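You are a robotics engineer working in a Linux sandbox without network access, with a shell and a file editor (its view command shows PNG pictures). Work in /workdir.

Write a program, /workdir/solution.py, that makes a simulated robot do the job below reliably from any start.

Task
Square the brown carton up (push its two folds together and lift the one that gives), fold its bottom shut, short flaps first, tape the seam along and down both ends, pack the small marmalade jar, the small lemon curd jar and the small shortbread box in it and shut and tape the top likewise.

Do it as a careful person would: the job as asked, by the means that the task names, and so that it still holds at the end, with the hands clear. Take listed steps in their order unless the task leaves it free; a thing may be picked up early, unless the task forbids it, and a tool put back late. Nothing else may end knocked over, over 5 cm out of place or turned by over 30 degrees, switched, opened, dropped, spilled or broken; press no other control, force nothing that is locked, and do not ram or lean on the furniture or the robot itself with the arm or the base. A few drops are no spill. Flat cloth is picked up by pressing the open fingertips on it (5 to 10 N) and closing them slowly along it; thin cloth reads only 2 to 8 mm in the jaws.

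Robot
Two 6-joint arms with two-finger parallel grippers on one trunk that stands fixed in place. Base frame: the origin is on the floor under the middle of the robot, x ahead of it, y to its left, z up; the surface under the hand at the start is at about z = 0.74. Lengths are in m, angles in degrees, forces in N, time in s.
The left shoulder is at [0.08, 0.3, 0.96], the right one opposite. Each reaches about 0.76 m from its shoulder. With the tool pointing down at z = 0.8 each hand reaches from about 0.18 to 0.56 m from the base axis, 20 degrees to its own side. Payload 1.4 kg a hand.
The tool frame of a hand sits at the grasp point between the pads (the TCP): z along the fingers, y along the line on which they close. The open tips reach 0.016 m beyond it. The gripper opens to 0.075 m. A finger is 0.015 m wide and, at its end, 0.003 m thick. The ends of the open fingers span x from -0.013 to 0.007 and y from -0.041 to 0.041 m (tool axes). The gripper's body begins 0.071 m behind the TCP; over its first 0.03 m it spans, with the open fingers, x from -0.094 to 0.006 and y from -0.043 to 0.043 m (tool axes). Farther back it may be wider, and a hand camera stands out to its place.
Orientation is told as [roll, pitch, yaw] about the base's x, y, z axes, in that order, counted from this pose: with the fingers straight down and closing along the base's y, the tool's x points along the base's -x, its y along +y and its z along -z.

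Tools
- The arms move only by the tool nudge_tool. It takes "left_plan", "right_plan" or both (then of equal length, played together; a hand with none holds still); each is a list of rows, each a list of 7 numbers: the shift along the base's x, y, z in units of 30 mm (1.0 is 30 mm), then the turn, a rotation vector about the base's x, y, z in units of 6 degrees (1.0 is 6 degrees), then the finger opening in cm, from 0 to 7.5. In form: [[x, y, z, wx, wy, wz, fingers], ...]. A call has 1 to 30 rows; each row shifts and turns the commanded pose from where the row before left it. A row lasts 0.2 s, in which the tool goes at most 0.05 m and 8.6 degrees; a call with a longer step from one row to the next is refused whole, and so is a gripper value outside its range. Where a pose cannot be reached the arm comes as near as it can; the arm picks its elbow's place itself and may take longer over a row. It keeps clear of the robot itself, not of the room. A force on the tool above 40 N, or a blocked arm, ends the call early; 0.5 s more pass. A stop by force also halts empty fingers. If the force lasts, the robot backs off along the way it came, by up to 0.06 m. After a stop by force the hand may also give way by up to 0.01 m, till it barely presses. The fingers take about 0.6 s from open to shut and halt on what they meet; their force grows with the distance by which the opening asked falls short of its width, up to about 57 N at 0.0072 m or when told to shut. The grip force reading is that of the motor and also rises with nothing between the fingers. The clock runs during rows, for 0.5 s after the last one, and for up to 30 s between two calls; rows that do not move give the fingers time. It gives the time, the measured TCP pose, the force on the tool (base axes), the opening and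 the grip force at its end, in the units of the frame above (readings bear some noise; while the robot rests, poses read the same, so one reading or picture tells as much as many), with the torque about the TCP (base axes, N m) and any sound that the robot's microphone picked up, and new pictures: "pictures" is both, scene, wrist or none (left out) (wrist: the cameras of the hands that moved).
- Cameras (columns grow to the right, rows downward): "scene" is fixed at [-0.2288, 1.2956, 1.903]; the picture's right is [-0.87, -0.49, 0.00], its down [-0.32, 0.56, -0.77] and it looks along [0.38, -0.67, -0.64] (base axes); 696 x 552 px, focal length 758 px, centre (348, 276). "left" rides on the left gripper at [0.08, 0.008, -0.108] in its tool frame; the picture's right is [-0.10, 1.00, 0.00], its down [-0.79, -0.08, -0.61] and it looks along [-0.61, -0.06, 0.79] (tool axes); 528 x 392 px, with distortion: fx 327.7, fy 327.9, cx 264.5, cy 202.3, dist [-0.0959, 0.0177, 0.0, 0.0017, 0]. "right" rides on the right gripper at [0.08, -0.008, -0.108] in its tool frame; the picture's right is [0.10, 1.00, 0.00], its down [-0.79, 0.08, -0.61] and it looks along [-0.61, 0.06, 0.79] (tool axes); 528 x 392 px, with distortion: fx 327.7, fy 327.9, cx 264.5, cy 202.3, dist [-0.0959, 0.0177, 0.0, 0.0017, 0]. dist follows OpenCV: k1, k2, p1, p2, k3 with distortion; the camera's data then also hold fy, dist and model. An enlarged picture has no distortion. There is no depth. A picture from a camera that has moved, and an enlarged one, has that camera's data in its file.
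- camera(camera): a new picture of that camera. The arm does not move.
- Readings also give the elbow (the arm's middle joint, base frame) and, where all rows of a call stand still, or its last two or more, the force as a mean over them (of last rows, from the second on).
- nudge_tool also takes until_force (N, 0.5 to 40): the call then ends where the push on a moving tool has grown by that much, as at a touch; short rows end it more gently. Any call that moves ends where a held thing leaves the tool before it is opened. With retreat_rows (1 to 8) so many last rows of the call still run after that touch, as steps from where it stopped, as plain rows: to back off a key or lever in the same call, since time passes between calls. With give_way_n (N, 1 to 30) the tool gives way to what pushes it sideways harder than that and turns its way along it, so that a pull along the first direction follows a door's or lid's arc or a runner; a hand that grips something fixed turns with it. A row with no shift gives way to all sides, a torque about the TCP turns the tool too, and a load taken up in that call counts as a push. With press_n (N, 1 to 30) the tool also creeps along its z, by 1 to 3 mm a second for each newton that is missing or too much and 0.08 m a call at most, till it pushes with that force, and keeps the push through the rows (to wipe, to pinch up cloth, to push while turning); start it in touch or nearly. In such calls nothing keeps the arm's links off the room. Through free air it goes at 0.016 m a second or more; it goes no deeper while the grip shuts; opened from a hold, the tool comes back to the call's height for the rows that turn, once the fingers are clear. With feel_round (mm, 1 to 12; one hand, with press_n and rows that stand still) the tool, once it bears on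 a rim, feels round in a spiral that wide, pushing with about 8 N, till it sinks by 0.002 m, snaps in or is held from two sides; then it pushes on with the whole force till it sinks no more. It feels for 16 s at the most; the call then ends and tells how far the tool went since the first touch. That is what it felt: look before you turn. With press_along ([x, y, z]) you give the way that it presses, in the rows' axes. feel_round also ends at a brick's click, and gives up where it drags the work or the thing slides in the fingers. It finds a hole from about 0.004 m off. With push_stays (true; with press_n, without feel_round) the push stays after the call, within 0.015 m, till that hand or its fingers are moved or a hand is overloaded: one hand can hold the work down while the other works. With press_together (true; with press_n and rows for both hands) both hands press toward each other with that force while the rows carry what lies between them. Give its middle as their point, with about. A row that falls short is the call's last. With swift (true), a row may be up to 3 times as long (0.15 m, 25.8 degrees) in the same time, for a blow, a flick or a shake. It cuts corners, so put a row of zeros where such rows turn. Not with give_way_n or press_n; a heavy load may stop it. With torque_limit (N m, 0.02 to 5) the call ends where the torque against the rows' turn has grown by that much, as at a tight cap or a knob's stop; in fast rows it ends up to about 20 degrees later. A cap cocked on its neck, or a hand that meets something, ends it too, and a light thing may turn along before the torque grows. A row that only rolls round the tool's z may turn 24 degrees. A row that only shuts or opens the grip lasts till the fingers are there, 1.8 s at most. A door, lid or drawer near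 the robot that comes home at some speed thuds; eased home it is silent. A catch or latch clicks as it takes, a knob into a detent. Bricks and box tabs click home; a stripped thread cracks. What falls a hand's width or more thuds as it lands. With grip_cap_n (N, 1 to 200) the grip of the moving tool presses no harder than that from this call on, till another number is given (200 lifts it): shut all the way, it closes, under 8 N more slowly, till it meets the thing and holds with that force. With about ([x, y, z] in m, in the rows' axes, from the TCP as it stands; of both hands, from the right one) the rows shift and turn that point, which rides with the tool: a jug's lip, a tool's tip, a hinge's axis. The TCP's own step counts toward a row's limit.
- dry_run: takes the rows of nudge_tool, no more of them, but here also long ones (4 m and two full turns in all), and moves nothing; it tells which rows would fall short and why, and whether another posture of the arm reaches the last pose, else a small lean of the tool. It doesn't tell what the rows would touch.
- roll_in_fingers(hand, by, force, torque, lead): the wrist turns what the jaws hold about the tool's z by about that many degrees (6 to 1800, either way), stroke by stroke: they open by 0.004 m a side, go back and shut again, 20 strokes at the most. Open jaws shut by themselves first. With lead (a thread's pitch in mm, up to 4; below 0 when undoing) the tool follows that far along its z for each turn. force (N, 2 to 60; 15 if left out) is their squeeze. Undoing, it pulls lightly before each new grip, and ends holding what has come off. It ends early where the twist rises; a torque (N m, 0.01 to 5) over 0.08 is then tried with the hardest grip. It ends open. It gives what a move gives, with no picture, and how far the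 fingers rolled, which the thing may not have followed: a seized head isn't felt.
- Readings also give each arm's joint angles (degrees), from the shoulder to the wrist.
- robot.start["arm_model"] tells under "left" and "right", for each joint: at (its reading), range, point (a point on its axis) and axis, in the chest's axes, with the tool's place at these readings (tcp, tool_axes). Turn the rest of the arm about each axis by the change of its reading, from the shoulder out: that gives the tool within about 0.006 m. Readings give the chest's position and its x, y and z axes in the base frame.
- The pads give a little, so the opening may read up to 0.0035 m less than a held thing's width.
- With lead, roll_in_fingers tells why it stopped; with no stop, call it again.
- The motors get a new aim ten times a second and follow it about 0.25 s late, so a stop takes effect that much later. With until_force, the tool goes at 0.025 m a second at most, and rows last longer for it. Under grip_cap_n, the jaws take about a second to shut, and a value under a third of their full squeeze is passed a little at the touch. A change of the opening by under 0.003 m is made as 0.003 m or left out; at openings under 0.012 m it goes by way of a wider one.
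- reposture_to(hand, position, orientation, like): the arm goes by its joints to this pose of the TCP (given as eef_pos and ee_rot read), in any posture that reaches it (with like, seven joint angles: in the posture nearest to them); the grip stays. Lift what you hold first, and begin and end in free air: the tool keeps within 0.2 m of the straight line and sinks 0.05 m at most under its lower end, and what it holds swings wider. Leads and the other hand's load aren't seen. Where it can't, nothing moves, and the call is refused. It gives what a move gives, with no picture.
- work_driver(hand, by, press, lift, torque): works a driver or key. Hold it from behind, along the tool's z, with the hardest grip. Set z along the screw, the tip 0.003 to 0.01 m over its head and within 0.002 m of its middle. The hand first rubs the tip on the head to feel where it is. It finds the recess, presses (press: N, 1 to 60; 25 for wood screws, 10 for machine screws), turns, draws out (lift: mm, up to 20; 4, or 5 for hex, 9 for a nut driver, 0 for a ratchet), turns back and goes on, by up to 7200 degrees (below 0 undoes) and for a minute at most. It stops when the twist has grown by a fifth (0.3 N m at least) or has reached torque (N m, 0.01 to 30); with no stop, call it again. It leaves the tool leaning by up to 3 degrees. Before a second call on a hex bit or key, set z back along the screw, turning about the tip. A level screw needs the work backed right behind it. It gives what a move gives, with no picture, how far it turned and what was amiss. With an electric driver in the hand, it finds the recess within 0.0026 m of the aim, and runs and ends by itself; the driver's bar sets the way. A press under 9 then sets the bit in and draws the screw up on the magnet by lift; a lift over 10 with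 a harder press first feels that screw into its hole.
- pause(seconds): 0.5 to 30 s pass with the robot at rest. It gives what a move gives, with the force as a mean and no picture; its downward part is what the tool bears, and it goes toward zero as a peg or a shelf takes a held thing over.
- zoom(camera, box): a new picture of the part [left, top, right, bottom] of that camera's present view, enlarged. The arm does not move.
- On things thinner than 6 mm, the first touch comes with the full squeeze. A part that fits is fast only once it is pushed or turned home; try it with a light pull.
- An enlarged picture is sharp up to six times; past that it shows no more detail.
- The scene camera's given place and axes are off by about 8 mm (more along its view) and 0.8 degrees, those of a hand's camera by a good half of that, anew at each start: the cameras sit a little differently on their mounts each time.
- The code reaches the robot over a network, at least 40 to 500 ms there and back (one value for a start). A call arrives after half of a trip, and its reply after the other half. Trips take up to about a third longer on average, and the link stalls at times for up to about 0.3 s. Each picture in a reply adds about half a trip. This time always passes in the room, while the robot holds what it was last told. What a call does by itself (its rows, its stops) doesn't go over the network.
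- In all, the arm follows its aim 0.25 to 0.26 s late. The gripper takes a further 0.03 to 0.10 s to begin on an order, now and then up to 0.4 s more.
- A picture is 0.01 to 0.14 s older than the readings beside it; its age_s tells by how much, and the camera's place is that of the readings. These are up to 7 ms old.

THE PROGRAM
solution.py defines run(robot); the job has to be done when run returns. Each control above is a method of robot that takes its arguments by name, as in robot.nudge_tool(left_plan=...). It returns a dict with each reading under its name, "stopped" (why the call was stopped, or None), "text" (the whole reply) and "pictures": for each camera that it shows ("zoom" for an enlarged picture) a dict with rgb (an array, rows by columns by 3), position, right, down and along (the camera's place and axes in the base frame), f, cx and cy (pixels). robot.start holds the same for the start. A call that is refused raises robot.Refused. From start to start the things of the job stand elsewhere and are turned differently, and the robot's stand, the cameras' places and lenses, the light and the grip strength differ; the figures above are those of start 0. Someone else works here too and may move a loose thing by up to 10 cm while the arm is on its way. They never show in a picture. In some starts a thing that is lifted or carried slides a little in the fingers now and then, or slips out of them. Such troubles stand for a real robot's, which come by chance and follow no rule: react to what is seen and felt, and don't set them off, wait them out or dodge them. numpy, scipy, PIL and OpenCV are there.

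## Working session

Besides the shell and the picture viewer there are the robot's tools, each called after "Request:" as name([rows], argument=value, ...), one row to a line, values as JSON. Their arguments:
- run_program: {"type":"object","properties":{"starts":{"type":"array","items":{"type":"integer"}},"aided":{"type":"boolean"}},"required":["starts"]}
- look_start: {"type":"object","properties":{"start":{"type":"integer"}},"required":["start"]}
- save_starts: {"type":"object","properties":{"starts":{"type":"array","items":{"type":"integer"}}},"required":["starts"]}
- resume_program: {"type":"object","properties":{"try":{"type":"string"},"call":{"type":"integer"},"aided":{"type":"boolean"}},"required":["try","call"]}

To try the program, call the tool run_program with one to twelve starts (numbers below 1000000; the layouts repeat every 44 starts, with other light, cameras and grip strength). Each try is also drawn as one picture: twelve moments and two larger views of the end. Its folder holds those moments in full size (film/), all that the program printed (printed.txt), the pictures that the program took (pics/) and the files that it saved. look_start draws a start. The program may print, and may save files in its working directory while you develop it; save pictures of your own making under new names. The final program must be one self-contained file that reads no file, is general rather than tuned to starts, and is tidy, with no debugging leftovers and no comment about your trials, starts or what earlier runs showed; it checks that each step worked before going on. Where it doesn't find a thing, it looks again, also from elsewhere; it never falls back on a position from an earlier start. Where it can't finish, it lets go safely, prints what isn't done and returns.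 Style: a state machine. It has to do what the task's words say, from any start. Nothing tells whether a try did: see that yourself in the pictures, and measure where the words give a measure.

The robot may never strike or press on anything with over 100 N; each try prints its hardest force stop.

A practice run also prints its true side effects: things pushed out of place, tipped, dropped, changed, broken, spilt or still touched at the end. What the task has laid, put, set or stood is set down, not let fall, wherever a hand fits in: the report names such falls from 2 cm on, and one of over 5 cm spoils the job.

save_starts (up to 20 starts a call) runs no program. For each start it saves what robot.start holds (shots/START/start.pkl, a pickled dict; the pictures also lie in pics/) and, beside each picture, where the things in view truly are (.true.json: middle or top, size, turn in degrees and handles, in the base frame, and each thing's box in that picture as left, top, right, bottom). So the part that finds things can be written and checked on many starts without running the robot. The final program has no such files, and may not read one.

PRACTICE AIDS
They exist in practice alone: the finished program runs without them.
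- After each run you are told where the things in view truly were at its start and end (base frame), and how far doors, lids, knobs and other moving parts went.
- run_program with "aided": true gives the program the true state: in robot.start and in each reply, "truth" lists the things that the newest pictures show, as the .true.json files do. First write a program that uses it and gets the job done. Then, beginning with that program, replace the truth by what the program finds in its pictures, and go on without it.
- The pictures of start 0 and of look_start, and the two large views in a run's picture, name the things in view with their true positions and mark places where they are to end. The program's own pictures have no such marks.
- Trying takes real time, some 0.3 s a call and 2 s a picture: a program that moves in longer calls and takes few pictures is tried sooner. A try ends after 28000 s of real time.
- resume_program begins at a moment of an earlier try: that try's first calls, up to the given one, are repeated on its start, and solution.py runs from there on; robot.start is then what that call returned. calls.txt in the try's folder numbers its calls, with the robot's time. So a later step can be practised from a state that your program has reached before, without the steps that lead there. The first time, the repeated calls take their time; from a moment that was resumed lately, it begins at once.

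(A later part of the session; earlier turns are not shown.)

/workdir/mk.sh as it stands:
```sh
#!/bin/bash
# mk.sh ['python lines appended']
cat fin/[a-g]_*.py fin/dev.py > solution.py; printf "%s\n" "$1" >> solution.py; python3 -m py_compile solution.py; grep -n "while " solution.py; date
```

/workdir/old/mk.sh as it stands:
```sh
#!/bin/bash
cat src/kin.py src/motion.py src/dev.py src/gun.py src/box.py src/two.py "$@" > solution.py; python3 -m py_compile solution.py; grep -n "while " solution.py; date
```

Request:
resume_program(try="089_start63", call=129, aided=true)

```text
start 63: the program ran to its end; ended at 340 s after 67 calls; force stops 0; side effects: none; picture: runs/093_start63/film.png
truly, at the start (base frame, m): brown carton middle [0.388, 0.148, 0.742], turned -102.0 degrees; small marmalade jar middle [0.229, 0.238, 0.771], turned 144.0 degrees; brown carton inside top [0.349, 0.156, 0.813], turned -102.0 degrees; small lemon curd jar middle [0.42, 0.381, 0.771], turned 175.0 degrees; small shortbread box middle [0.263, -0.132, 0.76], turned 28.0 degrees; brown carton back bottom flap middle [0.28, 0.028, 0.751], turned to 0.0 degrees (shut 90.0, open 0.0); brown carton back wall middle [0.359, 0.011, 0.751], turned to 178.0 degrees (shut 90.0, open 0.0); brown carton left bottom flap middle [0.318, 0.194, 0.748], turned to 0.0 degrees (shut 90.0, open 0.0); brown carton back top flap middle [0.439, -0.005, 0.751], turned to 0.0 degrees (shut 90.0, open 0.0); brown carton front bottom flap middle [0.308, 0.165, 0.742], turned to 0.0 degrees (shut 90.0, open 0.0); brown carton left wall middle [0.394, 0.178, 0.748], turned to 2.0 degrees (shut 90.0, open 0.0); brown carton front top flap middle [0.467, 0.132, 0.742], turned to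 0.0 degrees (shut 90.0, open 0.0); brown carton left top flap middle [0.47, 0.162, 0.748], turned to 0.0 degrees (shut 90.0, open 0.0); red tape gun middle [0.437, -0.366, 0.769], turned 9.0 degrees; carton leaflet middle [0.705, -0.037, 0.873], turned -91.0 degrees
truly, at the end (base frame, m): brown carton middle [0.317, -0.066, 0.856], turned -69.0 degrees; small marmalade jar middle [0.254, 0.361, 0.771], turned 144.0 degrees; brown carton inside top [0.383, -0.04, 0.896], turned -69.0 degrees; small lemon curd jar middle [0.42, 0.381, 0.771], turned 175.0 degrees; small shortbread box middle [0.26, -0.489, 0.76], turned -60.0 degrees; brown carton left bottom flap middle [0.359, 0.022, 0.898], turned to 90.3 degrees (shut 90.0, open 0.0); brown carton front bottom flap middle [0.35, -0.053, 0.902], turned to 90.3 degrees (shut 90.0, open 0.0); brown carton left wall middle [0.346, 0.056, 0.856], turned to 90.5 degrees (shut 90.0, open 0.0); brown carton right bottom flap middle [0.407, -0.101, 0.898], turned to 90.0 degrees (shut 90.0, open 0.0); brown carton back bottom flap middle [0.417, -0.025, 0.902], turned to 90.1 degrees (shut 90.0, open 0.0); brown carton right wall middle [0.421, -0.134, 0.856], turned to 90.5 degrees (shut 90.0, open 0.0); brown carton back wall middle [0.45, -0.012, 0.856], turned to 89.5 degrees (shut 90.0, open 0.0); brown carton left top flap middle [0.346, 0.056, 0.779], turned to 0.0 degrees (shut 90.0, open 0.0); brown carton front top flap middle [0.318, -0.066, 0.775], turned to 1.8 degrees (shut 90.0, open 0.0); brown carton right top flap middle [0.42, -0.134, 0.779], turned to 0.2 degrees (shut 90.0, open 0.0); brown carton back top flap middle [0.45, -0.013, 0.775], turned to 0.7 degrees (shut 90.0, open 0.0)
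truly, parts that move: brown carton back bottom flap turns from 90 (shut) to 0 (open) degrees: 0 at the start, -5.1 to 90.1 on the way, 90.1 at the end; brown carton back wall turns from 90 (shut) to 0 (open) degrees: 178 at the start, 88.5 to 178 on the way, 89.5 at the end; brown carton left bottom flap turns from 90 (shut) to 0 (open) degrees: 0 at the start, 0 to 103.7 on the way, 90.3 at the end; brown carton back top flap turns from 90 (shut) to 0 (open) degrees: 0 at the start, -0.9 to 3.6 on the way, 0.7 at the end; brown carton front bottom flap turns from 90 (shut) to 0 (open) degrees: 0 at the start, -1.4 to 90.4 on the way, 90.3 at the end; brown carton left wall turns from 90 (shut) to 0 (open) degrees: 2 at the start, 2 to 91.5 on the way, 90.5 at the end; brown carton front top flap turns from 90 (shut) to 0 (open) degrees: 0 at the start, -0.8 to 3.7 on the way, 1.8 at the end; brown carton left top flap turns from 90 (shut) to 0 (open) degrees: 0 at the start, 0 to 0 on the way, 0 at the end
stopped in steer
```

```bash
cd /workdir && tools/sl.sh 093_start63 | head -80; cat tools/sl.sh; cat fin/dev.py
```

```text
== c129 t206 real1 fold_right
   c131 t210 fold_right:1689 L[-3, -1, -8] a1 f[5, 1, 1] w50 
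   c133 t213 fold_right:1694 L[2, -1, -7] a1 f[5, 4, 6] w2 
  BOX c134 exp[353, 1][-86, 4, 99, 0, 3, 0] est[350, 13][-88, 1, 90, 2, 3, 0]  sc[0.98] 2s | wall 87.5 {'l': 90.4, 'r': 0.0, 'f': -1.4, 'b': -0.5}
   c136 t219 fold_right:1701 R[-3, -5, -8] a2 f[-6, -3, 1] w0 
   c137 t222 fold_right:1702 L[0, 1, -5] a1 f[1, 2, 9] w2 
   c138 t224 fold_right:1703 R[1, 5, 4] a1 f[3, 4, 3] w0 
   c139 t226 fold_right:1709 L[-2, 1, -7] a1 f[-3, 1, 2] w3 
   c140 t228 fold_right:1710 L[-3, 0, -6] a2 f[2, 1, 8] w2 
  BOX c142 exp[385, -50][-70, 1, 90, 88, 3, 40] est[382, -35][-66, 1, 90, 96, 6, 48]  sc[0.98] 7s | wall 91.5 {'l': 90.3, 'r': 84.5, 'f': -1.4, 'b': 43.7}
== c142 t230 real57 fold_long
   c144 t235 fold_front:1729 L[0, 3, -8] a1 f[4, 1, 9] w2 R[-3, -1, -2] a1 f[-14, -5, 0] w0 
   c145 t237 fold_front:1733 L[2, 5, -8] a2 f[-1, 0, 7] w2 R[-1, 3, -1] a1 f[0, 2, 15] w0 
   c146 t238 fold_long:1743 L[3, 6, -4] a2 f[-2, 0, -2] w2 
   c149 t242 fold_long:1745 L[2, -4, -2] a1 f[5, -4, -2] w30 
   c151 t245 fold_long:1748 L[0, 3, -2] a1 f[1, 3, 2] w46 
  TOUCH [ 9. -7.  3.  0.  0.  0.  0.  3.]
   c154 t250 fold_long:1755 L[-2, -2, -3] a1 f[2, 1, 17] w46 R[5, 4, -1] a2 f[-1, 1, 10] w0 
   c155 t252 fold_long:1758 R[1, 0, -2] a1 f[0, 1, -5] w0 
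   c156 t253 fold_long:1759 L[4, -3, -2] a0 f[-2, 2, 11] w46 
  BOX c158 exp[391, -42][-63, 1, 90, 96, 90, 90] est[382, -40][-70, 1, 90, 42, 89, 88]  sc[0.95] 6s | wall 90.5 {'l': 90.3, 'r': 90.0, 'f': 90.3, 'b': 89.2}
   c162 t264 true_up:1773<fold_long:1765 L[4, -3, -1] a0 f[-1, 1, 12] w46 R[-5, 3, -3] a2 f[-7, -4, -2] w24 
   c163 t266 true_up:1774<fold_long:1765 R[1, 3, -6] a1 f[1, 1, -4] w24 
  BOX c165 exp[382, -40][-70, 1, 90, 42, 89, 88] est[382, -40][-69, 1, 90, 44, 89, 88]  sc[0.95] 6s | wall 90.5 {'l': 90.3, 'r': 90.0, 'f': 90.3, 'b': 89.0}
== c165 t268 real133 take_gun
   c173 t282 take_gun:1785 R[2, 1, 0] a0 f[2, -2, -9] w22 
== c174 t287 real169 tape
   c175 t288 tape:1805 R[1, -1, -3] a1 f[0, -2, 3] w22 
   c177 t291 tape:1808 R[1, 1, 4] a2 f[12, -4, -4] w22 L[5, -3, -1] a1 f[-4, 3, 12] w46 
   c178 t296 tape:1812 R[1, 5, -5] a1 f[-4, -7, -9] w22 L[4, -2, -1] a1 f[-2, 1, 12] w46  rip, rip 
   c179 t299 tape:1814 R[3, 0, 0] a1 f[0, -1, 6] w22 
   c180 t302 tape:1815 R[4, 0, -3] a0 f[-2, -7, 4] w22  rip 
   c181 t304 tape:1820 L[2, -1, 0] a1 f[2, -2, 2] w46 
   c184 t316 tape:1824 R[3, -4, 5] a2 f[0, -12, -2] w22  rip, rip  rip, rip 
   c185 t318 tape:1828 R[2, 1, 1] a1 f[1, 11, -5] w22 
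   c186 t319 tape:1828 R[2, 1, 3] a1 f[3, 10, -3] w22 
   c187 t321 tape:1828 R[2, 0, -1] a0 f[4, 9, -4] w22  snap 
   c188 t324 tape:1833 R[1, -6, 9] a3 f[5, 5, 0] w22 
== c193 t335 real270 take_stock
  BARE 1 0.0 [np.float64(0.0), np.float64(0.0)]
  BOX c196 exp[382, -40][111, 1, 44, 90, 88, 89] est[379, -40][111, 1, 90, 90, 90, 90]  sc[0.94] 8s | wall 90.5 {'l': 90.3, 'r': 90.0, 'f': 90.3, 'b': 90.1}
== c196 t340 real278 steer
== end 278
#!/bin/bash
cut -c1-260 runs/$1/log.txt | grep -v "travel:\|set_down\|release\|lift:\|settle\|unpinch\|fingers\|FIND" | sed 's/<<module>:74//; s/ | no truth//; s/push:[0-9]*<//; s/true M.*wall/wall/'

# ---- dev only
import json, pickle, faulthandler, time, glob, sys, traceback, copy, os
np.set_printoptions(precision=3, suppress=True, linewidth=200)
_t0 = time.time(); _log = open("log.txt", "w"); cv2.setNumThreads(1)
def log(*a):
    _log.write(" ".join(str(x) for x in a) + "\n"); _log.flush()
def save(name, obj): pickle.dump(obj, open(name + ".pkl", "wb"))
def mm(v): return np.round(np.asarray(v) * 1000).astype(int).tolist()
LIMIT, MAX_TROUBLE, UNTIL, RESUME, VERBOSE = 4500, 9, None, None, False
def _reg(cls): sys.modules.setdefault("sol", type(sys)("sol")); setattr(sys.modules["sol"], cls.__name__, cls); cls.__module__ = "sol"
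for _c in (Arm, Thing, Box, View): _reg(_c)
class Counting:
    def __init__(s, robot): s.r, s.calls, s.start, s.Refused = robot, 0, robot.start, robot.Refused
    def __getattr__(s, k):
        f = getattr(s.r, k)
        def g(*a, **kw):
            s.calls += 1
            r = f(*a, **kw); s.on(r)
            return r
        return g
def _who():
    f = sys._getframe(2); out = []
    for _ in range(9):
        if f is None: break
        if f.f_code.co_name not in ("send", "move", "run", "<dictcomp>", "<listcomp>", "roll"): out.append(f"{f.f_code.co_name}:{f.f_lineno}")
        f = f.f_back
    return "<".join(out[:2])
class Stop(BaseException): pass
class Dev(Job):
    k = 0; cur = None; nview = 0
    def __init__(s, robot):
        s.truth = {}; s.shots = []; s.sounds = []; s.joint_log = []; s.fresh = set(); super().__init__(robot); robot.on = s.on
    def on(s, reply):
        s.sounds += re.findall(r"heard:.*", reply.get("text", ""))
        for t in reply.get("truth") or []:
            n = t["name"].replace("brown ", "").replace("small ", ""); s.truth[n] = t; s.fresh.add(n)
    def send(s, orders, *a, **k):
        s.fresh = set(); s.sounds = []
        try: super().send(orders, *a, **k)
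        finally:
            r = s.last; heard = [x[6:46] for x in s.sounds]
            if r["stopped"] or "reach" in r["text"] or "short" in r["text"] or "body" in r["text"]: log("   TEXT", " | ".join(l for l in r["text"].split("\n") if not re.match(r"(left_|right_|chest|clock)", l))[:600])
            for h in orders:
                A = s.arms[h]
                s.joint_log.append(dict(c=s.robot.calls, h=h, who=_who(), q=A.q, told=A.told, read=read_pose(r, h), way=A.way, lag=A.lag.copy(), bias=A.bias.copy(), trim=A.trim.copy(), run=A.run, push=A.push, load=A.load, offset=A.offset, joints=r.get(h + "_joint angles"), n=len(orders[h]), f=r[h + "_ft_force"], stop=r["stopped"]))
            log(f"   c{s.robot.calls} t{r['clock']:.0f}", _who(), *[f"{h[0].upper()}{mm(s.miss(h))} a{apart(s.at(h), s.goal(h))[1]:.0f} f{np.round(r[h + '_ft_force']).astype(int).tolist()} w{s.width(h) * 1000:.0f}" for h in orders], *heard, r["stopped"] or "")
    def view(s, hand):
        v = super().view(hand); v.n = s.robot.calls; s.shots.append((v.n, hand, v.pose, v.lens, v.q, np.packbits(v.free), v.arm.tint))
        return v
    def true_box(s):
        T = s.truth
        if "carton" not in T: return "no truth"
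        c, b = vec(*T["carton"]["centre"]), vec(*T.get("carton back wall", T["carton"])["centre"]); m = (b + c) / 2
        end = "bottom" if s.box is None or s.box.depth == TALL else "top"
        fl = {n[0]: T[k]["now"] for n in ("left", "right", "front", "back") for k in [f"carton {n} {end} flap"] if k in T and k in s.fresh}
        return f"true M{mm(m)} yaw {T['carton']['yaw']} tilt {T['carton'].get('tilt')} wall {T.get('carton left wall', {}).get('now')} {fl}" + ("" if {"carton", "carton back wall"} <= s.fresh else " STALE")
    def see_box(s):
        b = s.box; e = b.numbers(); t = time.time(); match = Box.match; scores = []
        def m(bb, v): r = match(bb, v); scores.append(round(r[1], 2)); return r
        Box.match = m
        try: 
            v = super().see_box(); s.box_views = [x.n for x in v]
            if b.strips: log("  BARE", b.strips, b.bare_length(v), [b.bare_length([x]) for x in v])
            return v
        finally:
            Box.match = match
            log(f"  BOX c{s.robot.calls} exp{mm(e[:2])}{e[2:].round().astype(int).tolist()} est{mm(b.place[:2])}{b.numbers()[2:].round().astype(int).tolist()} {'lying' if b.lying else ''} sc{scores} {time.time() - t:.0f}s |", s.true_box())
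            save(f"box_{s.robot.calls}", dict(exp=e, box=b, truth=s.truth))
    def find(s, thing, views, hands):
        was = thing.pose
        try: super().find(thing, views, hands)
        finally:
            t = s.truth.get({"tape gun": "red tape gun"}.get(thing.name, thing.name), {})
            log(f"  FIND c{s.robot.calls}", thing.name, mm(was[:2, 3]), "->", mm(thing.pose[:2, 3]), round(azimuth(thing.pose[:3, 0])), "share", round(thing.refine(views, thing.pose)[1], 2), "| true", mm(t.get("centre", [0])), t.get("yaw"), t.get("tilt"))
    def next_state(s):
        st = super().next_state(); name = st and st.__name__
        state = {k: v for k, v in s.__dict__.items() if k not in ("robot", "last", "shots", "joint_log")}
        save(f"st_{s.robot.calls}", state); save("shots", s.shots); save("joints", s.joint_log)
        log(f"== c{s.robot.calls} t{s.last['clock']:.0f} real{time.time() - _t0:.0f}", name)
        s.cur = name
        if UNTIL and UNTIL(s, name): raise Stop
        return st
    def let_go(s, *a):
        if sys.exc_info()[0]:
            log("!! TROUBLE", s.cur, sys.exc_info()[1], [f"{f.name}:{f.lineno}" for f in traceback.extract_tb(sys.exc_info()[2])][1:5])
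            s.before += 1
            if s.before >= MAX_TROUBLE: raise Stop
        super().let_go(*a)
def run(robot):
    faulthandler.dump_traceback_later(LIMIT, exit=True)
    if not RESUME: J = Dev(Counting(robot))
    else:
        J = Dev.__new__(Dev); J.robot = Counting(robot); J.robot.on = J.on; J.last = robot.start; J.shots = []; J.joint_log = []
        J.__dict__.update(pickle.load(open(f"/workdir/runs/{RESUME[0]}/st_{RESUME[1]}.pkl", "rb"))); J.robot.calls = RESUME[1]
    J.before = 0
    try: J.run()
    except Stop: print("stopped in", J.cur)
    except Exception: log(traceback.format_exc()); print(traceback.format_exc()[-600:])
    save("shots", J.shots); log("== end", round(time.time() - _t0))
_tu = Box.touch_up
def _touch_up(b, v):
    was = b.numbers(); _tu(b, v); log("  TOUCH", np.round((b.numbers() - was) * [1000, 1000, 1, 1, 1, 1, 1, 1]))
Box.touch_up = _touch_up
Box.creased = True
```

```bash
cd /workdir && rm -rf fin_093 && cp -r fin fin_093 && ./mk.sh 'LIMIT=2300; MAX_TROUBLE=7'
```

```text
885:    It is TALL while it stands on its unfolded top flaps and LOW once its bottom is shut. Lying, it has its back wall uppermost.
1796:        """Lay a strip up the right end and along the seam while the left hand holds the carton, and cut it beyond the left end."""
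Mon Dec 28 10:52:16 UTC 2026
```

Request:
run_program(starts=[51,60,65,69])

```text
start 51: the program ran to its end; ended at 260 s after 162 calls; force stops 0; side effects: none; picture: runs/094_start51/film.png
truly, at the start (base frame, m): brown carton middle [0.492, 0.096, 0.742], turned -99.0 degrees; small marmalade jar middle [0.422, 0.268, 0.771], turned 118.0 degrees; brown carton inside top [0.453, 0.103, 0.813], turned -99.0 degrees; small lemon curd jar middle [0.428, 0.371, 0.771], turned 71.0 degrees; small shortbread box middle [0.447, -0.22, 0.76], turned 152.0 degrees; brown carton back bottom flap middle [0.389, -0.029, 0.751], turned to 0.0 degrees (shut 90.0, open 0.0); brown carton left bottom flap middle [0.42, 0.138, 0.748], turned to 0.0 degrees (shut 90.0, open 0.0); brown carton front bottom flap middle [0.411, 0.109, 0.742], turned to 0.0 degrees (shut 90.0, open 0.0); brown carton back wall middle [0.469, -0.042, 0.751], turned to 178.0 degrees (shut 90.0, open 0.0); brown carton left wall middle [0.497, 0.126, 0.748], turned to 2.0 degrees (shut 90.0, open 0.0); brown carton left top flap middle [0.573, 0.114, 0.748], turned to 0.0 degrees (shut 90.0, open 0.0); brown carton back top flap middle [0.55, -0.055, 0.751], turned to 0.0 degrees (shut 90.0, open 0.0); brown carton front top flap middle [0.572, 0.083, 0.742], turned to 0.0 degrees (shut 90.0, open 0.0)
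truly, at the end (base frame, m): small lemon curd jar middle [0.428, 0.371, 0.771], turned 71.0 degrees; small shortbread box middle [0.447, -0.22, 0.76], turned 152.0 degrees; brown carton left bottom flap middle [0.42, 0.138, 0.748], turned to 0.0 degrees (shut 90.0, open 0.0); red tape gun middle [0.557, -0.41, 0.769], turned 13.0 degrees; brown carton front bottom flap middle [0.411, 0.109, 0.742], turned to 0.0 degrees (shut 90.0, open 0.0); brown carton left wall middle [0.497, 0.126, 0.748], turned to 2.0 degrees (shut 90.0, open 0.0); brown carton right bottom flap middle [0.388, -0.059, 0.744], turned to -0.0 degrees (shut 90.0, open 0.0); brown carton right wall middle [0.465, -0.072, 0.744], turned to 2.0 degrees (shut 90.0, open 0.0); brown carton back bottom flap middle [0.389, -0.029, 0.751], turned to 0.0 degrees (shut 90.0, open 0.0)
truly, parts that move: brown carton back bottom flap turns from 90 (shut) to 0 (open) degrees: 0 at the start, 0 to 0 on the way, 0 at the end; brown carton left bottom flap turns from 90 (shut) to 0 (open) degrees: 0 at the start, 0 to 0 on the way, 0 at the end; brown carton front bottom flap turns from 90 (shut) to 0 (open) degrees: 0 at the start, 0 to 0 on the way, 0 at the end; brown carton back wall turns from 90 (shut) to 0 (open) degrees: 178 at the start, 178 to 178 on the way, 178 at the end; brown carton left wall turns from 90 (shut) to 0 (open) degrees: 2 at the start, 2 to 2 on the way, 2 at the end; brown carton left top flap turns from 90 (shut) to 0 (open) degrees: 0 at the start, 0 to 0 on the way, 0 at the end; brown carton back top flap turns from 90 (shut) to 0 (open) degrees: 0 at the start, 0 to 0 on the way, 0 at the end; brown carton front top flap turns from 90 (shut) to 0 (open) degrees: 0 at the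 start, 0 to 0 on the way, 0 at the end
survey: the lemon curd jar is not seen
survey: the lemon curd jar is not seen
survey: the lemon curd jar is not seen
survey: the lemon curd jar is not seen
survey: the lemon curd jar is not seen
Not done: square the carton up; shut and tape the bottom; pack the shortbread box; pack the lemon curd jar; pack the marmalade jar; shut and tape the top

start 60: the program ran to its end; ended at 493 s after 244 calls; force stops 0; side effects: none; picture: runs/094_start60/film.png
truly, at the start (base frame, m): brown carton middle [0.411, 0.088, 0.742], turned -77.0 degrees; small marmalade jar middle [0.51, 0.266, 0.771], turned 65.0 degrees; brown carton inside top [0.372, 0.079, 0.813], turned -77.0 degrees; small lemon curd jar middle [0.318, 0.324, 0.771], turned -93.0 degrees; small shortbread box middle [0.473, -0.183, 0.76], turned 16.0 degrees; brown carton back bottom flap middle [0.363, -0.066, 0.751], turned to 0.0 degrees (shut 90.0, open 0.0); brown carton front bottom flap middle [0.331, 0.07, 0.742], turned to 0.0 degrees (shut 90.0, open 0.0); brown carton left bottom flap middle [0.328, 0.1, 0.748], turned to 0.0 degrees (shut 90.0, open 0.0); brown carton right bottom flap middle [0.374, -0.095, 0.744], turned to -0.0 degrees (shut 90.0, open 0.0); brown carton left wall middle [0.404, 0.118, 0.748], turned to 2.0 degrees (shut 90.0, open 0.0); brown carton back wall middle [0.442, -0.048, 0.751], turned to 178.0 degrees (shut 90.0, open 0.0); brown carton left top flap middle [0.479, 0.135, 0.748], turned to 0.0 degrees (shut 90.0, open 0.0); brown carton front top flap middle [0.49, 0.107, 0.742], turned to 0.0 degrees (shut 90.0, open 0.0); brown carton back top flap middle [0.522, -0.029, 0.751], turned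 to 0.0 degrees (shut 90.0, open 0.0); brown carton right top flap middle [0.525, -0.059, 0.744], turned to -0.0 degrees (shut 90.0, open 0.0); red tape gun middle [0.402, -0.329, 0.769], turned 6.0 degrees
truly, at the end (base frame, m): brown carton middle [0.322, -0.076, 0.856], turned -67.0 degrees; brown carton inside top [0.388, -0.048, 0.896], turned -67.0 degrees; small shortbread box middle [0.514, -0.412, 0.76], turned 60.0 degrees; red tape gun middle [0.368, -0.405, 0.769], turned 72.0 degrees; brown carton right wall middle [0.429, -0.144, 0.856], turned to 88.1 degrees (shut 90.0, open 0.0); brown carton front bottom flap middle [0.321, -0.076, 0.938], turned to -1.4 degrees (shut 90.0, open 0.0); brown carton right bottom flap middle [0.416, -0.111, 0.9], turned to 86.5 degrees (shut 90.0, open 0.0); brown carton right top flap middle [0.429, -0.144, 0.779], turned to -0.0 degrees (shut 90.0, open 0.0); brown carton front top flap middle [0.322, -0.076, 0.775], turned to 0.6 degrees (shut 90.0, open 0.0); brown carton left wall middle [0.349, 0.044, 0.856], turned to 88.1 degrees (shut 90.0, open 0.0); brown carton back bottom flap middle [0.443, -0.03, 0.935], turned to 23.3 degrees (shut 90.0, open 0.0); brown carton left bottom flap middle [0.362, 0.01, 0.897], turned to 92.0 degrees (shut 90.0, open 0.0); brown carton back wall middle [0.456, -0.024, 0.856], turned to 91.9 degrees (shut 90.0, open 0.0); brown carton left top flap middle [0.349, 0.044, 0.779], turned to 0.0 degrees (shut 90.0, open 0.0)
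truly, parts that move: brown carton back bottom flap turns from 90 (shut) to 0 (open) degrees: 0 at the start, -13.3 to 46.3 on the way, 23.3 at the end; brown carton front bottom flap turns from 90 (shut) to 0 (open) degrees: 0 at the start, -1.5 to 9.7 on the way, -1.4 at the end; brown carton left bottom flap turns from 90 (shut) to 0 (open) degrees: 0 at the start, 0 to 168.6 on the way, 92 at the end; brown carton right bottom flap turns from 90 (shut) to 0 (open) degrees: -0 at the start, -0 to 110.3 on the way, 86.5 at the end; brown carton left wall turns from 90 (shut) to 0 (open) degrees: 2 at the start, 2 to 135 on the way, 88.1 at the end; brown carton back wall turns from 90 (shut) to 0 (open) degrees: 178 at the start, 45 to 178 on the way, 91.9 at the end; brown carton left top flap turns from 90 (shut) to 0 (open) degrees: 0 at the start, 0 to 0 on the way, 0 at the end; brown carton front top flap turns from 90 (shut) to 0 (open) degrees: 0 at the start, -7 to 8 on the way, 0.6 at the end
make_room: stopped in row 2 (left hand): the held thing left the tool
fold_right: stopped in row 8 (left hand): the arm was blocked
fold_right: stopped in row 8 (left hand): the arm was blocked
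fold_right: stopped in row 9 (left hand): the arm was blocked
fold_right: the right flap is not held down
fold_right: stopped in row 9 (left hand): the arm was blocked
Not done: shut and tape the bottom; pack the shortbread box; pack the lemon curd jar; pack the marmalade jar; shut and tape the top; put the tape gun back

start 65: the program ran to its end; ended at 935 s after 523 calls; force stops 0; side effects: none; picture: runs/094_start65/film.png
truly, at the start (base frame, m): brown carton middle [0.471, 0.171, 0.742], turned -95.0 degrees; small marmalade jar middle [0.314, 0.392, 0.771], turned 164.0 degrees; brown carton inside top [0.432, 0.174, 0.813], turned -95.0 degrees; small lemon curd jar middle [0.425, 0.383, 0.771], turned 36.0 degrees; small shortbread box middle [0.462, -0.14, 0.76], turned 178.0 degrees; brown carton back bottom flap middle [0.378, 0.039, 0.751], turned to 0.0 degrees (shut 90.0, open 0.0); brown carton left bottom flap middle [0.397, 0.208, 0.748], turned to 0.0 degrees (shut 90.0, open 0.0); brown carton back wall middle [0.459, 0.031, 0.751], turned to 178.0 degrees (shut 90.0, open 0.0); brown carton front bottom flap middle [0.39, 0.178, 0.742], turned to 0.0 degrees (shut 90.0, open 0.0); brown carton left wall middle [0.474, 0.201, 0.748], turned to 2.0 degrees (shut 90.0, open 0.0); brown carton back top flap middle [0.54, 0.024, 0.751], turned to 0.0 degrees (shut 90.0, open 0.0); brown carton left top flap middle [0.551, 0.194, 0.748], turned to 0.0 degrees (shut 90.0, open 0.0); brown carton front top flap middle [0.552, 0.163, 0.742], turned to 0.0 degrees (shut 90.0, open 0.0); red tape gun middle [0.473, -0.269, 0.769], turned 8.0 degrees
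truly, at the end (base frame, m): brown carton middle [0.459, -0.029, 0.787], turned -72.0 degrees; red tape gun middle [0.471, -0.267, 0.769], turned 8.0 degrees; brown carton right wall middle [0.422, -0.145, 0.787], turned to 92.4 degrees (shut 90.0, open 0.0); brown carton back top flap middle [0.355, -0.057, 0.833], turned to 90.3 degrees (shut 90.0, open 0.0); brown carton back wall middle [0.321, -0.069, 0.787], turned to 87.6 degrees (shut 90.0, open 0.0); brown carton front top flap middle [0.426, -0.04, 0.833], turned to 90.2 degrees (shut 90.0, open 0.0); brown carton left wall middle [0.358, 0.048, 0.787], turned to 92.4 degrees (shut 90.0, open 0.0); brown carton left top flap middle [0.368, 0.014, 0.829], turned to 89.9 degrees (shut 90.0, open 0.0)
truly, parts that move: brown carton back bottom flap turns from 90 (shut) to 0 (open) degrees: 0 at the start, -13.4 to 90.1 on the way, 90 at the end; brown carton left bottom flap turns from 90 (shut) to 0 (open) degrees: 0 at the start, 0 to 167.7 on the way, 89.7 at the end; brown carton back wall turns from 90 (shut) to 0 (open) degrees: 178 at the start, 45 to 178 on the way, 87.6 at the end; brown carton front bottom flap turns from 90 (shut) to 0 (open) degrees: 0 at the start, -1.5 to 90.4 on the way, 90 at the end; brown carton left wall turns from 90 (shut) to 0 (open) degrees: 2 at the start, 2 to 135 on the way, 92.4 at the end; brown carton back top flap turns from 90 (shut) to 0 (open) degrees: 0 at the start, -6.8 to 90.3 on the way, 90.3 at the end; brown carton left top flap turns from 90 (shut) to 0 (open) degrees: 0 at the start, 0 to 102.2 on the way, 89.9 at the end; brown carton front top flap turns from 90 (shut) to 0 (open) degrees: 0 at the start, -11.9 to 90.4 on the way, 90.2 at the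 end
fold_long: the front flap does not go down
Done.

start 69: the program ran to its end; ended at 687 s after 326 calls; force stops 0; side effects: none; picture: runs/094_start69/film.png
truly, at the start (base frame, m): brown carton middle [0.41, -0.03, 0.742], turned -90.0 degrees; small marmalade jar middle [0.587, 0.06, 0.771], turned 61.0 degrees; brown carton inside top [0.37, -0.03, 0.813], turned -90.0 degrees; small lemon curd jar middle [0.494, 0.149, 0.771], turned -113.0 degrees; small shortbread box middle [0.355, -0.333, 0.76], turned -170.0 degrees; brown carton back bottom flap middle [0.329, -0.17, 0.751], turned to 0.0 degrees (shut 90.0, open 0.0); brown carton right bottom flap middle [0.333, -0.2, 0.744], turned to -0.0 degrees (shut 90.0, open 0.0); brown carton back wall middle [0.41, -0.17, 0.751], turned to 178.0 degrees (shut 90.0, open 0.0); brown carton front bottom flap middle [0.329, -0.03, 0.742], turned to 0.0 degrees (shut 90.0, open 0.0); brown carton left bottom flap middle [0.333, 0.0, 0.748], turned to 0.0 degrees (shut 90.0, open 0.0); brown carton right wall middle [0.41, -0.2, 0.744], turned to 2.0 degrees (shut 90.0, open 0.0); brown carton left wall middle [0.41, 0.0, 0.748], turned to 2.0 degrees (shut 90.0, open 0.0); brown carton back top flap middle [0.491, -0.17, 0.751], turned to 0.0 degrees (shut 90.0, open 0.0); brown carton right top flap middle [0.487, -0.2, 0.744], turned to -0.0 degrees (shut 90.0, open 0.0); brown carton left top flap middle [0.487, 0.0, 0.748], turned to 0.0 degrees (shut 90.0, open 0.0); brown carton front top flap middle [0.491, -0.03, 0.742], turned to 0.0 degrees (shut 90.0, open 0.0)
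truly, at the end (base frame, m): brown carton middle [0.298, 0.002, 0.787], turned 95.0 degrees; small marmalade jar middle [0.587, 0.06, 0.771], turned 61.0 degrees; small lemon curd jar middle [0.514, 0.362, 0.771], turned -80.0 degrees; small shortbread box middle [0.36, -0.357, 0.76], turned -170.0 degrees; brown carton right top flap middle [0.361, 0.107, 0.865], turned to 0.5 degrees (shut 90.0, open 0.0); brown carton front top flap middle [0.299, 0.002, 0.869], turned to 0.7 degrees (shut 90.0, open 0.0); brown carton left top flap middle [0.379, -0.095, 0.865], turned to 1.4 degrees (shut 90.0, open 0.0); brown carton right wall middle [0.361, 0.107, 0.787], turned to 91.9 degrees (shut 90.0, open 0.0); brown carton back top flap middle [0.441, 0.009, 0.869], turned to 1.4 degrees (shut 90.0, open 0.0); brown carton left wall middle [0.379, -0.096, 0.787], turned to 91.9 degrees (shut 90.0, open 0.0); brown carton right bottom flap middle [0.363, 0.071, 0.746], turned to 89.9 degrees (shut 90.0, open 0.0); brown carton front bottom flap middle [0.334, 0.005, 0.742], turned to 90.2 degrees (shut 90.0, open 0.0); brown carton left bottom flap middle [0.377, -0.06, 0.746], turned to 89.9 degrees (shut 90.0, open 0.0); brown carton back wall middle [0.442, 0.009, 0.787], turned to 88.1 degrees (shut 90.0, open 0.0); brown carton back bottom flap middle [0.406, 0.006, 0.742], turned to 90.1 degrees (shut 90.0, open 0.0)
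truly, parts that move: brown carton back bottom flap turns from 90 (shut) to 0 (open) degrees: 0 at the start, -17 to 90.3 on the way, 90.1 at the end; brown carton right bottom flap turns from 90 (shut) to 0 (open) degrees: -0 at the start, -0 to 110.7 on the way, 89.9 at the end; brown carton back wall turns from 90 (shut) to 0 (open) degrees: 178 at the start, 45 to 178 on the way, 88.1 at the end; brown carton front bottom flap turns from 90 (shut) to 0 (open) degrees: 0 at the start, -1.5 to 90.4 on the way, 90.2 at the end; brown carton left bottom flap turns from 90 (shut) to 0 (open) degrees: 0 at the start, 0 to 168.5 on the way, 89.9 at the end; brown carton right wall turns from 90 (shut) to 0 (open) degrees: 2 at the start, 2 to 135 on the way, 91.9 at the end; brown carton left wall turns from 90 (shut) to 0 (open) degrees: 2 at the start, 2 to 135 on the way, 91.9 at the end; brown carton back top flap turns from 90 (shut) to 0 (open) degrees: 0 at the start, -10.2 to 3.2 on the way, 1.4 at the end
make_room: the shortbread box is not held right
make_room: the shortbread box is not held right
make_room: the shortbread box is not held right
make_room: the shortbread box is not held right
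pack: the shortbread box is not held right
pack: there is no room to move what has to be moved
pack: there is no room to move what has to be moved
stopped in pack
```

```bash
cd /workdir && grep -E "^==|TROUBLE|FIND" runs/094_start51/log.txt | cut -c1-220 | head -20; echo; grep -E "^==|TROUBLE|FIND" runs/094_start69/log.txt | cut -c1-220; echo; grep -E "^==|TROUBLE" runs/094_start60/log.txt | cut -c1-200; cat fin/d_things.py
```

```text
== c0 t0 real0 survey
!! TROUBLE survey the lemon curd jar is not seen ['survey:1423']
== c32 t52 real103 survey
!! TROUBLE survey the lemon curd jar is not seen ['survey:1423']
== c64 t104 real181 survey
!! TROUBLE survey the lemon curd jar is not seen ['survey:1423']
== c96 t153 real248 survey
!! TROUBLE survey the lemon curd jar is not seen ['survey:1423']
== c128 t204 real317 survey
!! TROUBLE survey the lemon curd jar is not seen ['survey:1423']
== end 396

== c0 t0 real0 survey
== c31 t57 real109 make_room
  FIND c33 tape gun [411, -478] -> [419, -478] 11 share 0.88 | true [0] None None
== c42 t78 real136 make_room
  FIND c44 shortbread box [356, -329] -> [360, -332] 10 share 0.79 | true [0] None None
!! TROUBLE make_room the shortbread box is not held right ['make_room:1494', 'shift:1293', 'lift:1497', 'lift:1253']
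== c50 t94 real155 make_room
  FIND c52 shortbread box [360, -332] -> [361, -336] 9 share 0.79 | true [0] None None
!! TROUBLE make_room the shortbread box is not held right ['make_room:1494', 'shift:1293', 'lift:1497', 'lift:1253']
== c59 t109 real174 make_room
  FIND c61 shortbread box [361, -336] -> [361, -338] 9 share 0.79 | true [0] None None
!! TROUBLE make_room the shortbread box is not held right ['make_room:1494', 'shift:1293', 'lift:1497', 'lift:1253']
== c67 t124 real192 make_room
  FIND c69 shortbread box [361, -338] -> [361, -344] 10 share 0.76 | true [0] None None
!! TROUBLE make_room the shortbread box is not held right ['make_room:1494', 'shift:1293', 'lift:1497', 'lift:1253']
== c75 t139 real208 make_room
  FIND c77 lemon curd jar [491, 153] -> [486, 160] 0 share 0.63 | true [0] None None
== c87 t161 real233 drag_flat
  FIND c90 carton [409, -102] -> [409, -101] -89 share 0.91 | true [0] None None
  FIND c99 carton [415, 0] -> [414, -9] -89 share 0.93 | true [0] None None
== c99 t183 real263 square_up
  FIND c102 carton [414, -9] -> [415, -9] -89 share 0.92 | true [0] None None
== c122 t227 real324 stand_up
== c132 t251 real360 fold_left
== c142 t272 real395 crease_left
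== c149 t288 real412 fold_right
== c164 t318 real465 fold_long
== c189 t366 real538 take_gun
  FIND c191 tape gun [400, -480] -> [396, -485] 61 share 0.85 | true [0] None None
== c197 t387 real581 tape
== c216 t442 real651 take_stock
== c219 t447 real659 steer
== c227 t464 real675 steer
== c235 t480 real693 steer
== c243 t494 real708 steer
== c251 t510 real724 take_gun
  FIND c253 tape gun [396, -485] -> [402, -482] 60 share 0.79 | true [0] None None
== c263 t537 real759 tape
== c278 t585 real835 inspect_seam
== c281 t590 real843 steer
== c289 t606 real860 roll_over
== c297 t624 real883 stand_up
== c311 t654 real914 pack
  FIND c313 shortbread box [361, -344] -> [361, -351] 11 share 0.77 | true [0] None None
!! TROUBLE pack the shortbread box is not held right ['pack:1907', 'shift:1293', 'lift:1497', 'lift:1253']
== c318 t671 real928 take_stock
== c321 t675 real933 pack
!! TROUBLE pack there is no room to move what has to be moved ['pack:1907', 'shift:1295']
== c323 t683 real938 take_stock
== c326 t686 real943 pack
!! TROUBLE pack there is no room to move what has to be moved ['pack:1907', 'shift:1295']
== end 943

== c0 t0 real0 survey
== c31 t55 real107 make_room
== c41 t74 real133 make_room
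== c51 t91 real154 make_room
== c62 t112 real184 make_room
!! TROUBLE make_room stopped in row 2 (left hand): the held thing left the tool ['make_room:1494', 'shift:1294', 'set_down:1279', 'move:537']
== c74 t136 real209 find_slipped
== c76 t137 real212 drag_flat
== c88 t158 real236 square_up
== c110 t199 real301 stand_up
== c121 t223 real331 fold_left
== c131 t242 real369 crease_left
== c138 t258 real389 fold_right
!! TROUBLE fold_right stopped in row 8 (left hand): the arm was blocked ['fold_right:1709', 'move:537', 'send:2032', 'send:515']
== c154 t298 real445 take_stock
== c157 t302 real452 fold_right
!! TROUBLE fold_right stopped in row 8 (left hand): the arm was blocked ['fold_right:1709', 'move:537', 'send:2032', 'send:515']
== c176 t347 real522 take_stock
== c179 t350 real529 fold_right
!! TROUBLE fold_right stopped in row 9 (left hand): the arm was blocked ['fold_right:1709', 'move:537', 'send:2032', 'send:515']
== c198 t395 real599 take_stock
== c201 t398 real604 fold_right
!! TROUBLE fold_right the right flap is not held down ['fold_right:1715']
== c223 t446 real662 take_stock
== c226 t449 real668 fold_right
!! TROUBLE fold_right stopped in row 9 (left hand): the arm was blocked ['fold_right:1709', 'move:537', 'send:2032', 'send:515']
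== end 722


# ---------------------------------------------------------------- finding things

CELL = 0.005
GRID = np.stack(np.meshgrid(np.arange(0.0, 1.0, CELL), np.arange(-0.8, 0.8, CELL), [0.0], indexing="ij"), -1)[:, :, 0]


def cuboid(low, high):
    return np.array(list(itertools.product(*zip(low, high))), float)


def drum(x, y, radius, low, high):
    return np.array([vec(x, y, z) + radius * heading(a) for a in range(0, 360, 20) for z in (low, high)])


def outline(pixels):
    return cv2.convexHull(np.int32(np.round(pixels * 8)))


def agreement(views, parts):
    """How well the pictures bear out convex parts (corners and a colour each): a score, and the share of them that fits."""
    score = fitting = seen = 0
    middles = np.array([corners.mean(0) for corners, _ in parts])
    for view in views:
        pixels = [view.project(corners) for corners, _ in parts]
        low = np.maximum(np.vstack(pixels).min(0) - 2, 0).astype(int)
        high = np.minimum(np.vstack(pixels).max(0) + 3, view.free.shape[::-1]).astype(int)
        if (high - low).min() < 3:
            continue
        window, drawn = np.s_[low[1]:high[1], low[0]:high[0]], np.zeros((high - low)[::-1], np.uint8)
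        for i in np.argsort(-norm(middles - view.pose[:3, 3], axis=1)).tolist():
            cv2.fillConvexPoly(drawn, outline(pixels[i] - low), i + 1, shift=3)
        for colour in {colour for _, colour in parts}:
            inside = cv2.LUT(drawn, np.uint8([0] + [c == colour for _, c in parts] + [0] * (255 - len(parts)))) & view.free[window]
            count = cv2.countNonZero(inside)
            fitting, seen = fitting + count * cv2.mean(view.evidence(colour)[window], inside)[0], seen + count
        border = cv2.morphologyEx(drawn, cv2.MORPH_GRADIENT, np.uint8([[0, 1, 0], [1, 1, 1], [0, 1, 0]]))
        score += cv2.countNonZero(border) * cv2.mean(view.evidence("edge")[window], border)[0]
    return score + fitting, fitting / (seen + 100)


def fit(views, shape, guess, steps):
    """The numbers, from `guess` on, for which the pictures best bear out shape(numbers), and how well they do."""
    best, found = agreement(views, shape(guess)), np.array(guess, float)
    moves = [d * sign for d in np.diag(steps) if d.any() for sign in (1, -1)]
    for scale in (1, 0.5, 0.25, 0.12, 0.06):
        for _ in range(12):
            before = found
            for d in moves + [None]:
                trial = 2 * found - before if d is None else found + scale * d
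                score = agreement(views, shape(trial))
                if score[0] > best[0]:
                    best, found = score, trial
            if found is before:
                break
    return found, best


def from_above(views, colour, height):
    """A map of the table: how much the pictures speak for a colour at this height over each place."""
    points = GRID + EZ * (TABLE + height)
    return sum(v.sample(v.evidence(colour), points) for v in views) / (sum(v.sample(v.free, points) for v in views) + 0.3)


class Thing:
    """A rigid thing: its coloured parts, its bulk, the turn after which it looks the same and, once it is found, its pose."""

    def __init__(self, name, parts, bulk, period, least_share, hand=None, widths=None, weight=0.0):
        self.name, self.parts, self.bulk, self.period, self.least_share = name, parts, bulk, period, least_share
        self.hand, self.widths, self.weight = hand, widths, weight
        self.pose, self.balls = None, []
        for low, high in np.array(bulk, float):
            counts = np.ceil((high - low) / 0.04)
            cell = (high - low) / counts
            self.balls += [(*(low + (index + vec(0.5, 0.5, 0.5)) * cell), 0.36 * norm(cell)) for index in np.ndindex(*counts.astype(int))]
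        self.balls = np.array(self.balls)

    def blocks(self, T=None):
        return [block(self.pose if T is None else T, low, high) for low, high in self.bulk]

    def refine(self, views, T):
        """The pose near T that the pictures bear out best, and the share of the thing that fits there."""
        def moved(change):
            return shifted(T, vec(*change[:2], 0)) @ pose(0 * EZ, rot(EZ, change[2]))

        corners = apply(T, np.vstack([corners for corners, _ in self.parts]))[None]
        best = sorted(views, key=lambda v: -v.sample(v.free, corners).mean() / apart(v.pose, T)[0])[:6]
        steps = (0.012, 0.012, 6 if self.period > 90 else 0)
        change, score = fit(best, lambda c: [(apply(moved(c), corners), colour) for corners, colour in self.parts], (0, 0, 0), steps)
        return moved(change), score[1]

    def search(self, views, allowed, most_turn):
        """The likeliest pose with its middle in the allowed part of the map, and the share of the thing that fits there."""
        maps, best = [from_above(views, colour, corners[:, 2].max()) for corners, colour in self.parts], (-np.inf,)
        for turn in range(-most_turn, most_turn, 6) if self.period > 90 else [0]:
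            drawn = np.zeros((111, 111), np.uint8)
            for i, (corners, _) in enumerate(self.parts):
                cv2.fillConvexPoly(drawn, outline((corners @ rot(EZ, turn).T)[:, 1::-1] / CELL + 55), i + 1, shift=3)
            around = np.float32(cv2.dilate(drawn, np.ones((9, 9))) > 0) - (cv2.dilate(drawn, np.ones((5, 5))) > 0)
            score = sum(cv2.filter2D(m, -1, np.float32(drawn == i + 1)) for i, m in enumerate(maps))
            score = np.where(allowed, score - 0.5 * cv2.filter2D(np.maximum(maps[-1], 0), -1, around), -np.inf)
            best = max(best, (score.max(), *GRID.reshape(-1, 3)[score.argmax(), :2], turn))
        return self.refine(views, on_table(*best[1:]))


def jar(name, filling, lid):
    parts = [(drum(0, 0, 0.024, 0.003, 0.04), filling), (drum(0, 0, 0.0205, 0.05, 0.062), lid)]
    return Thing(name, parts, [((-0.024, -0.024, 0), (0.024, 0.024, 0.062))], 30, 0.1, "left", (0.037, 0.048), 1.2)


def shortbread():
    low, high = (-0.055, -0.025, 0), (0.055, 0.025, 0.04)
    parts = [(cuboid(low, high), "green"), (cuboid((*low[:2], 0.04), high), "printed green")]
    return Thing("shortbread box", parts, [(low, high)], 180, 0.1, "right", (0.044, 0.055), 1.0)


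def tape_gun():
    """Its x runs from the handle to the roller."""
    parts = [(cuboid((-0.1535, -0.028, 0.013), (-0.025, -0.004, 0.045)), "red"), (drum(0.0365, 0.0095, 0.053, 0.005, 0.053), "amber"),
             (drum(0.0365, 0.0095, 0.036, 0.053, 0.055), "red")]
    bulk = [((-0.154, -0.03, 0.01), (-0.02, -0.002, 0.047)), ((-0.017, -0.045, 0), (0.09, 0.063, 0.058)), ((0.09, -0.063, 0), (0.154, -0.01, 0.058))]
    return Thing("tape gun", parts, bulk, 360, 0.45, "right", (0.018, 0.026), 4.5)


def flat_carton():
    """Its x runs from the fold under the short wall to the fold under the long one."""
    low, high = (-0.172, -0.1165, 0), (0.172, 0.1165, 0.011)
    return Thing("carton", [(cuboid(low, high), "card")], [(low, high)], 180, 0.6)


def leaflet():
    """It is known by the line where its foot meets the table; its x points the way it leans."""
    parts = [(cuboid((-0.025, -0.23, 0), (0, 0.23, 0)), "table"), (cuboid((0, -0.21, 0), (0.025, 0.21, 0)), "no table")]
    parts += [(cuboid((0, 0.212 * s, 0), (0.012, 0.23 * s, 0)), "table") for s in (1, -1)]
    return Thing("leaflet", parts, [((0.6 * z, -0.215, z), (0.2, 0.215, z + 0.03)) for z in np.arange(0, 0.27, 0.03)], 360, 0.3)
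```

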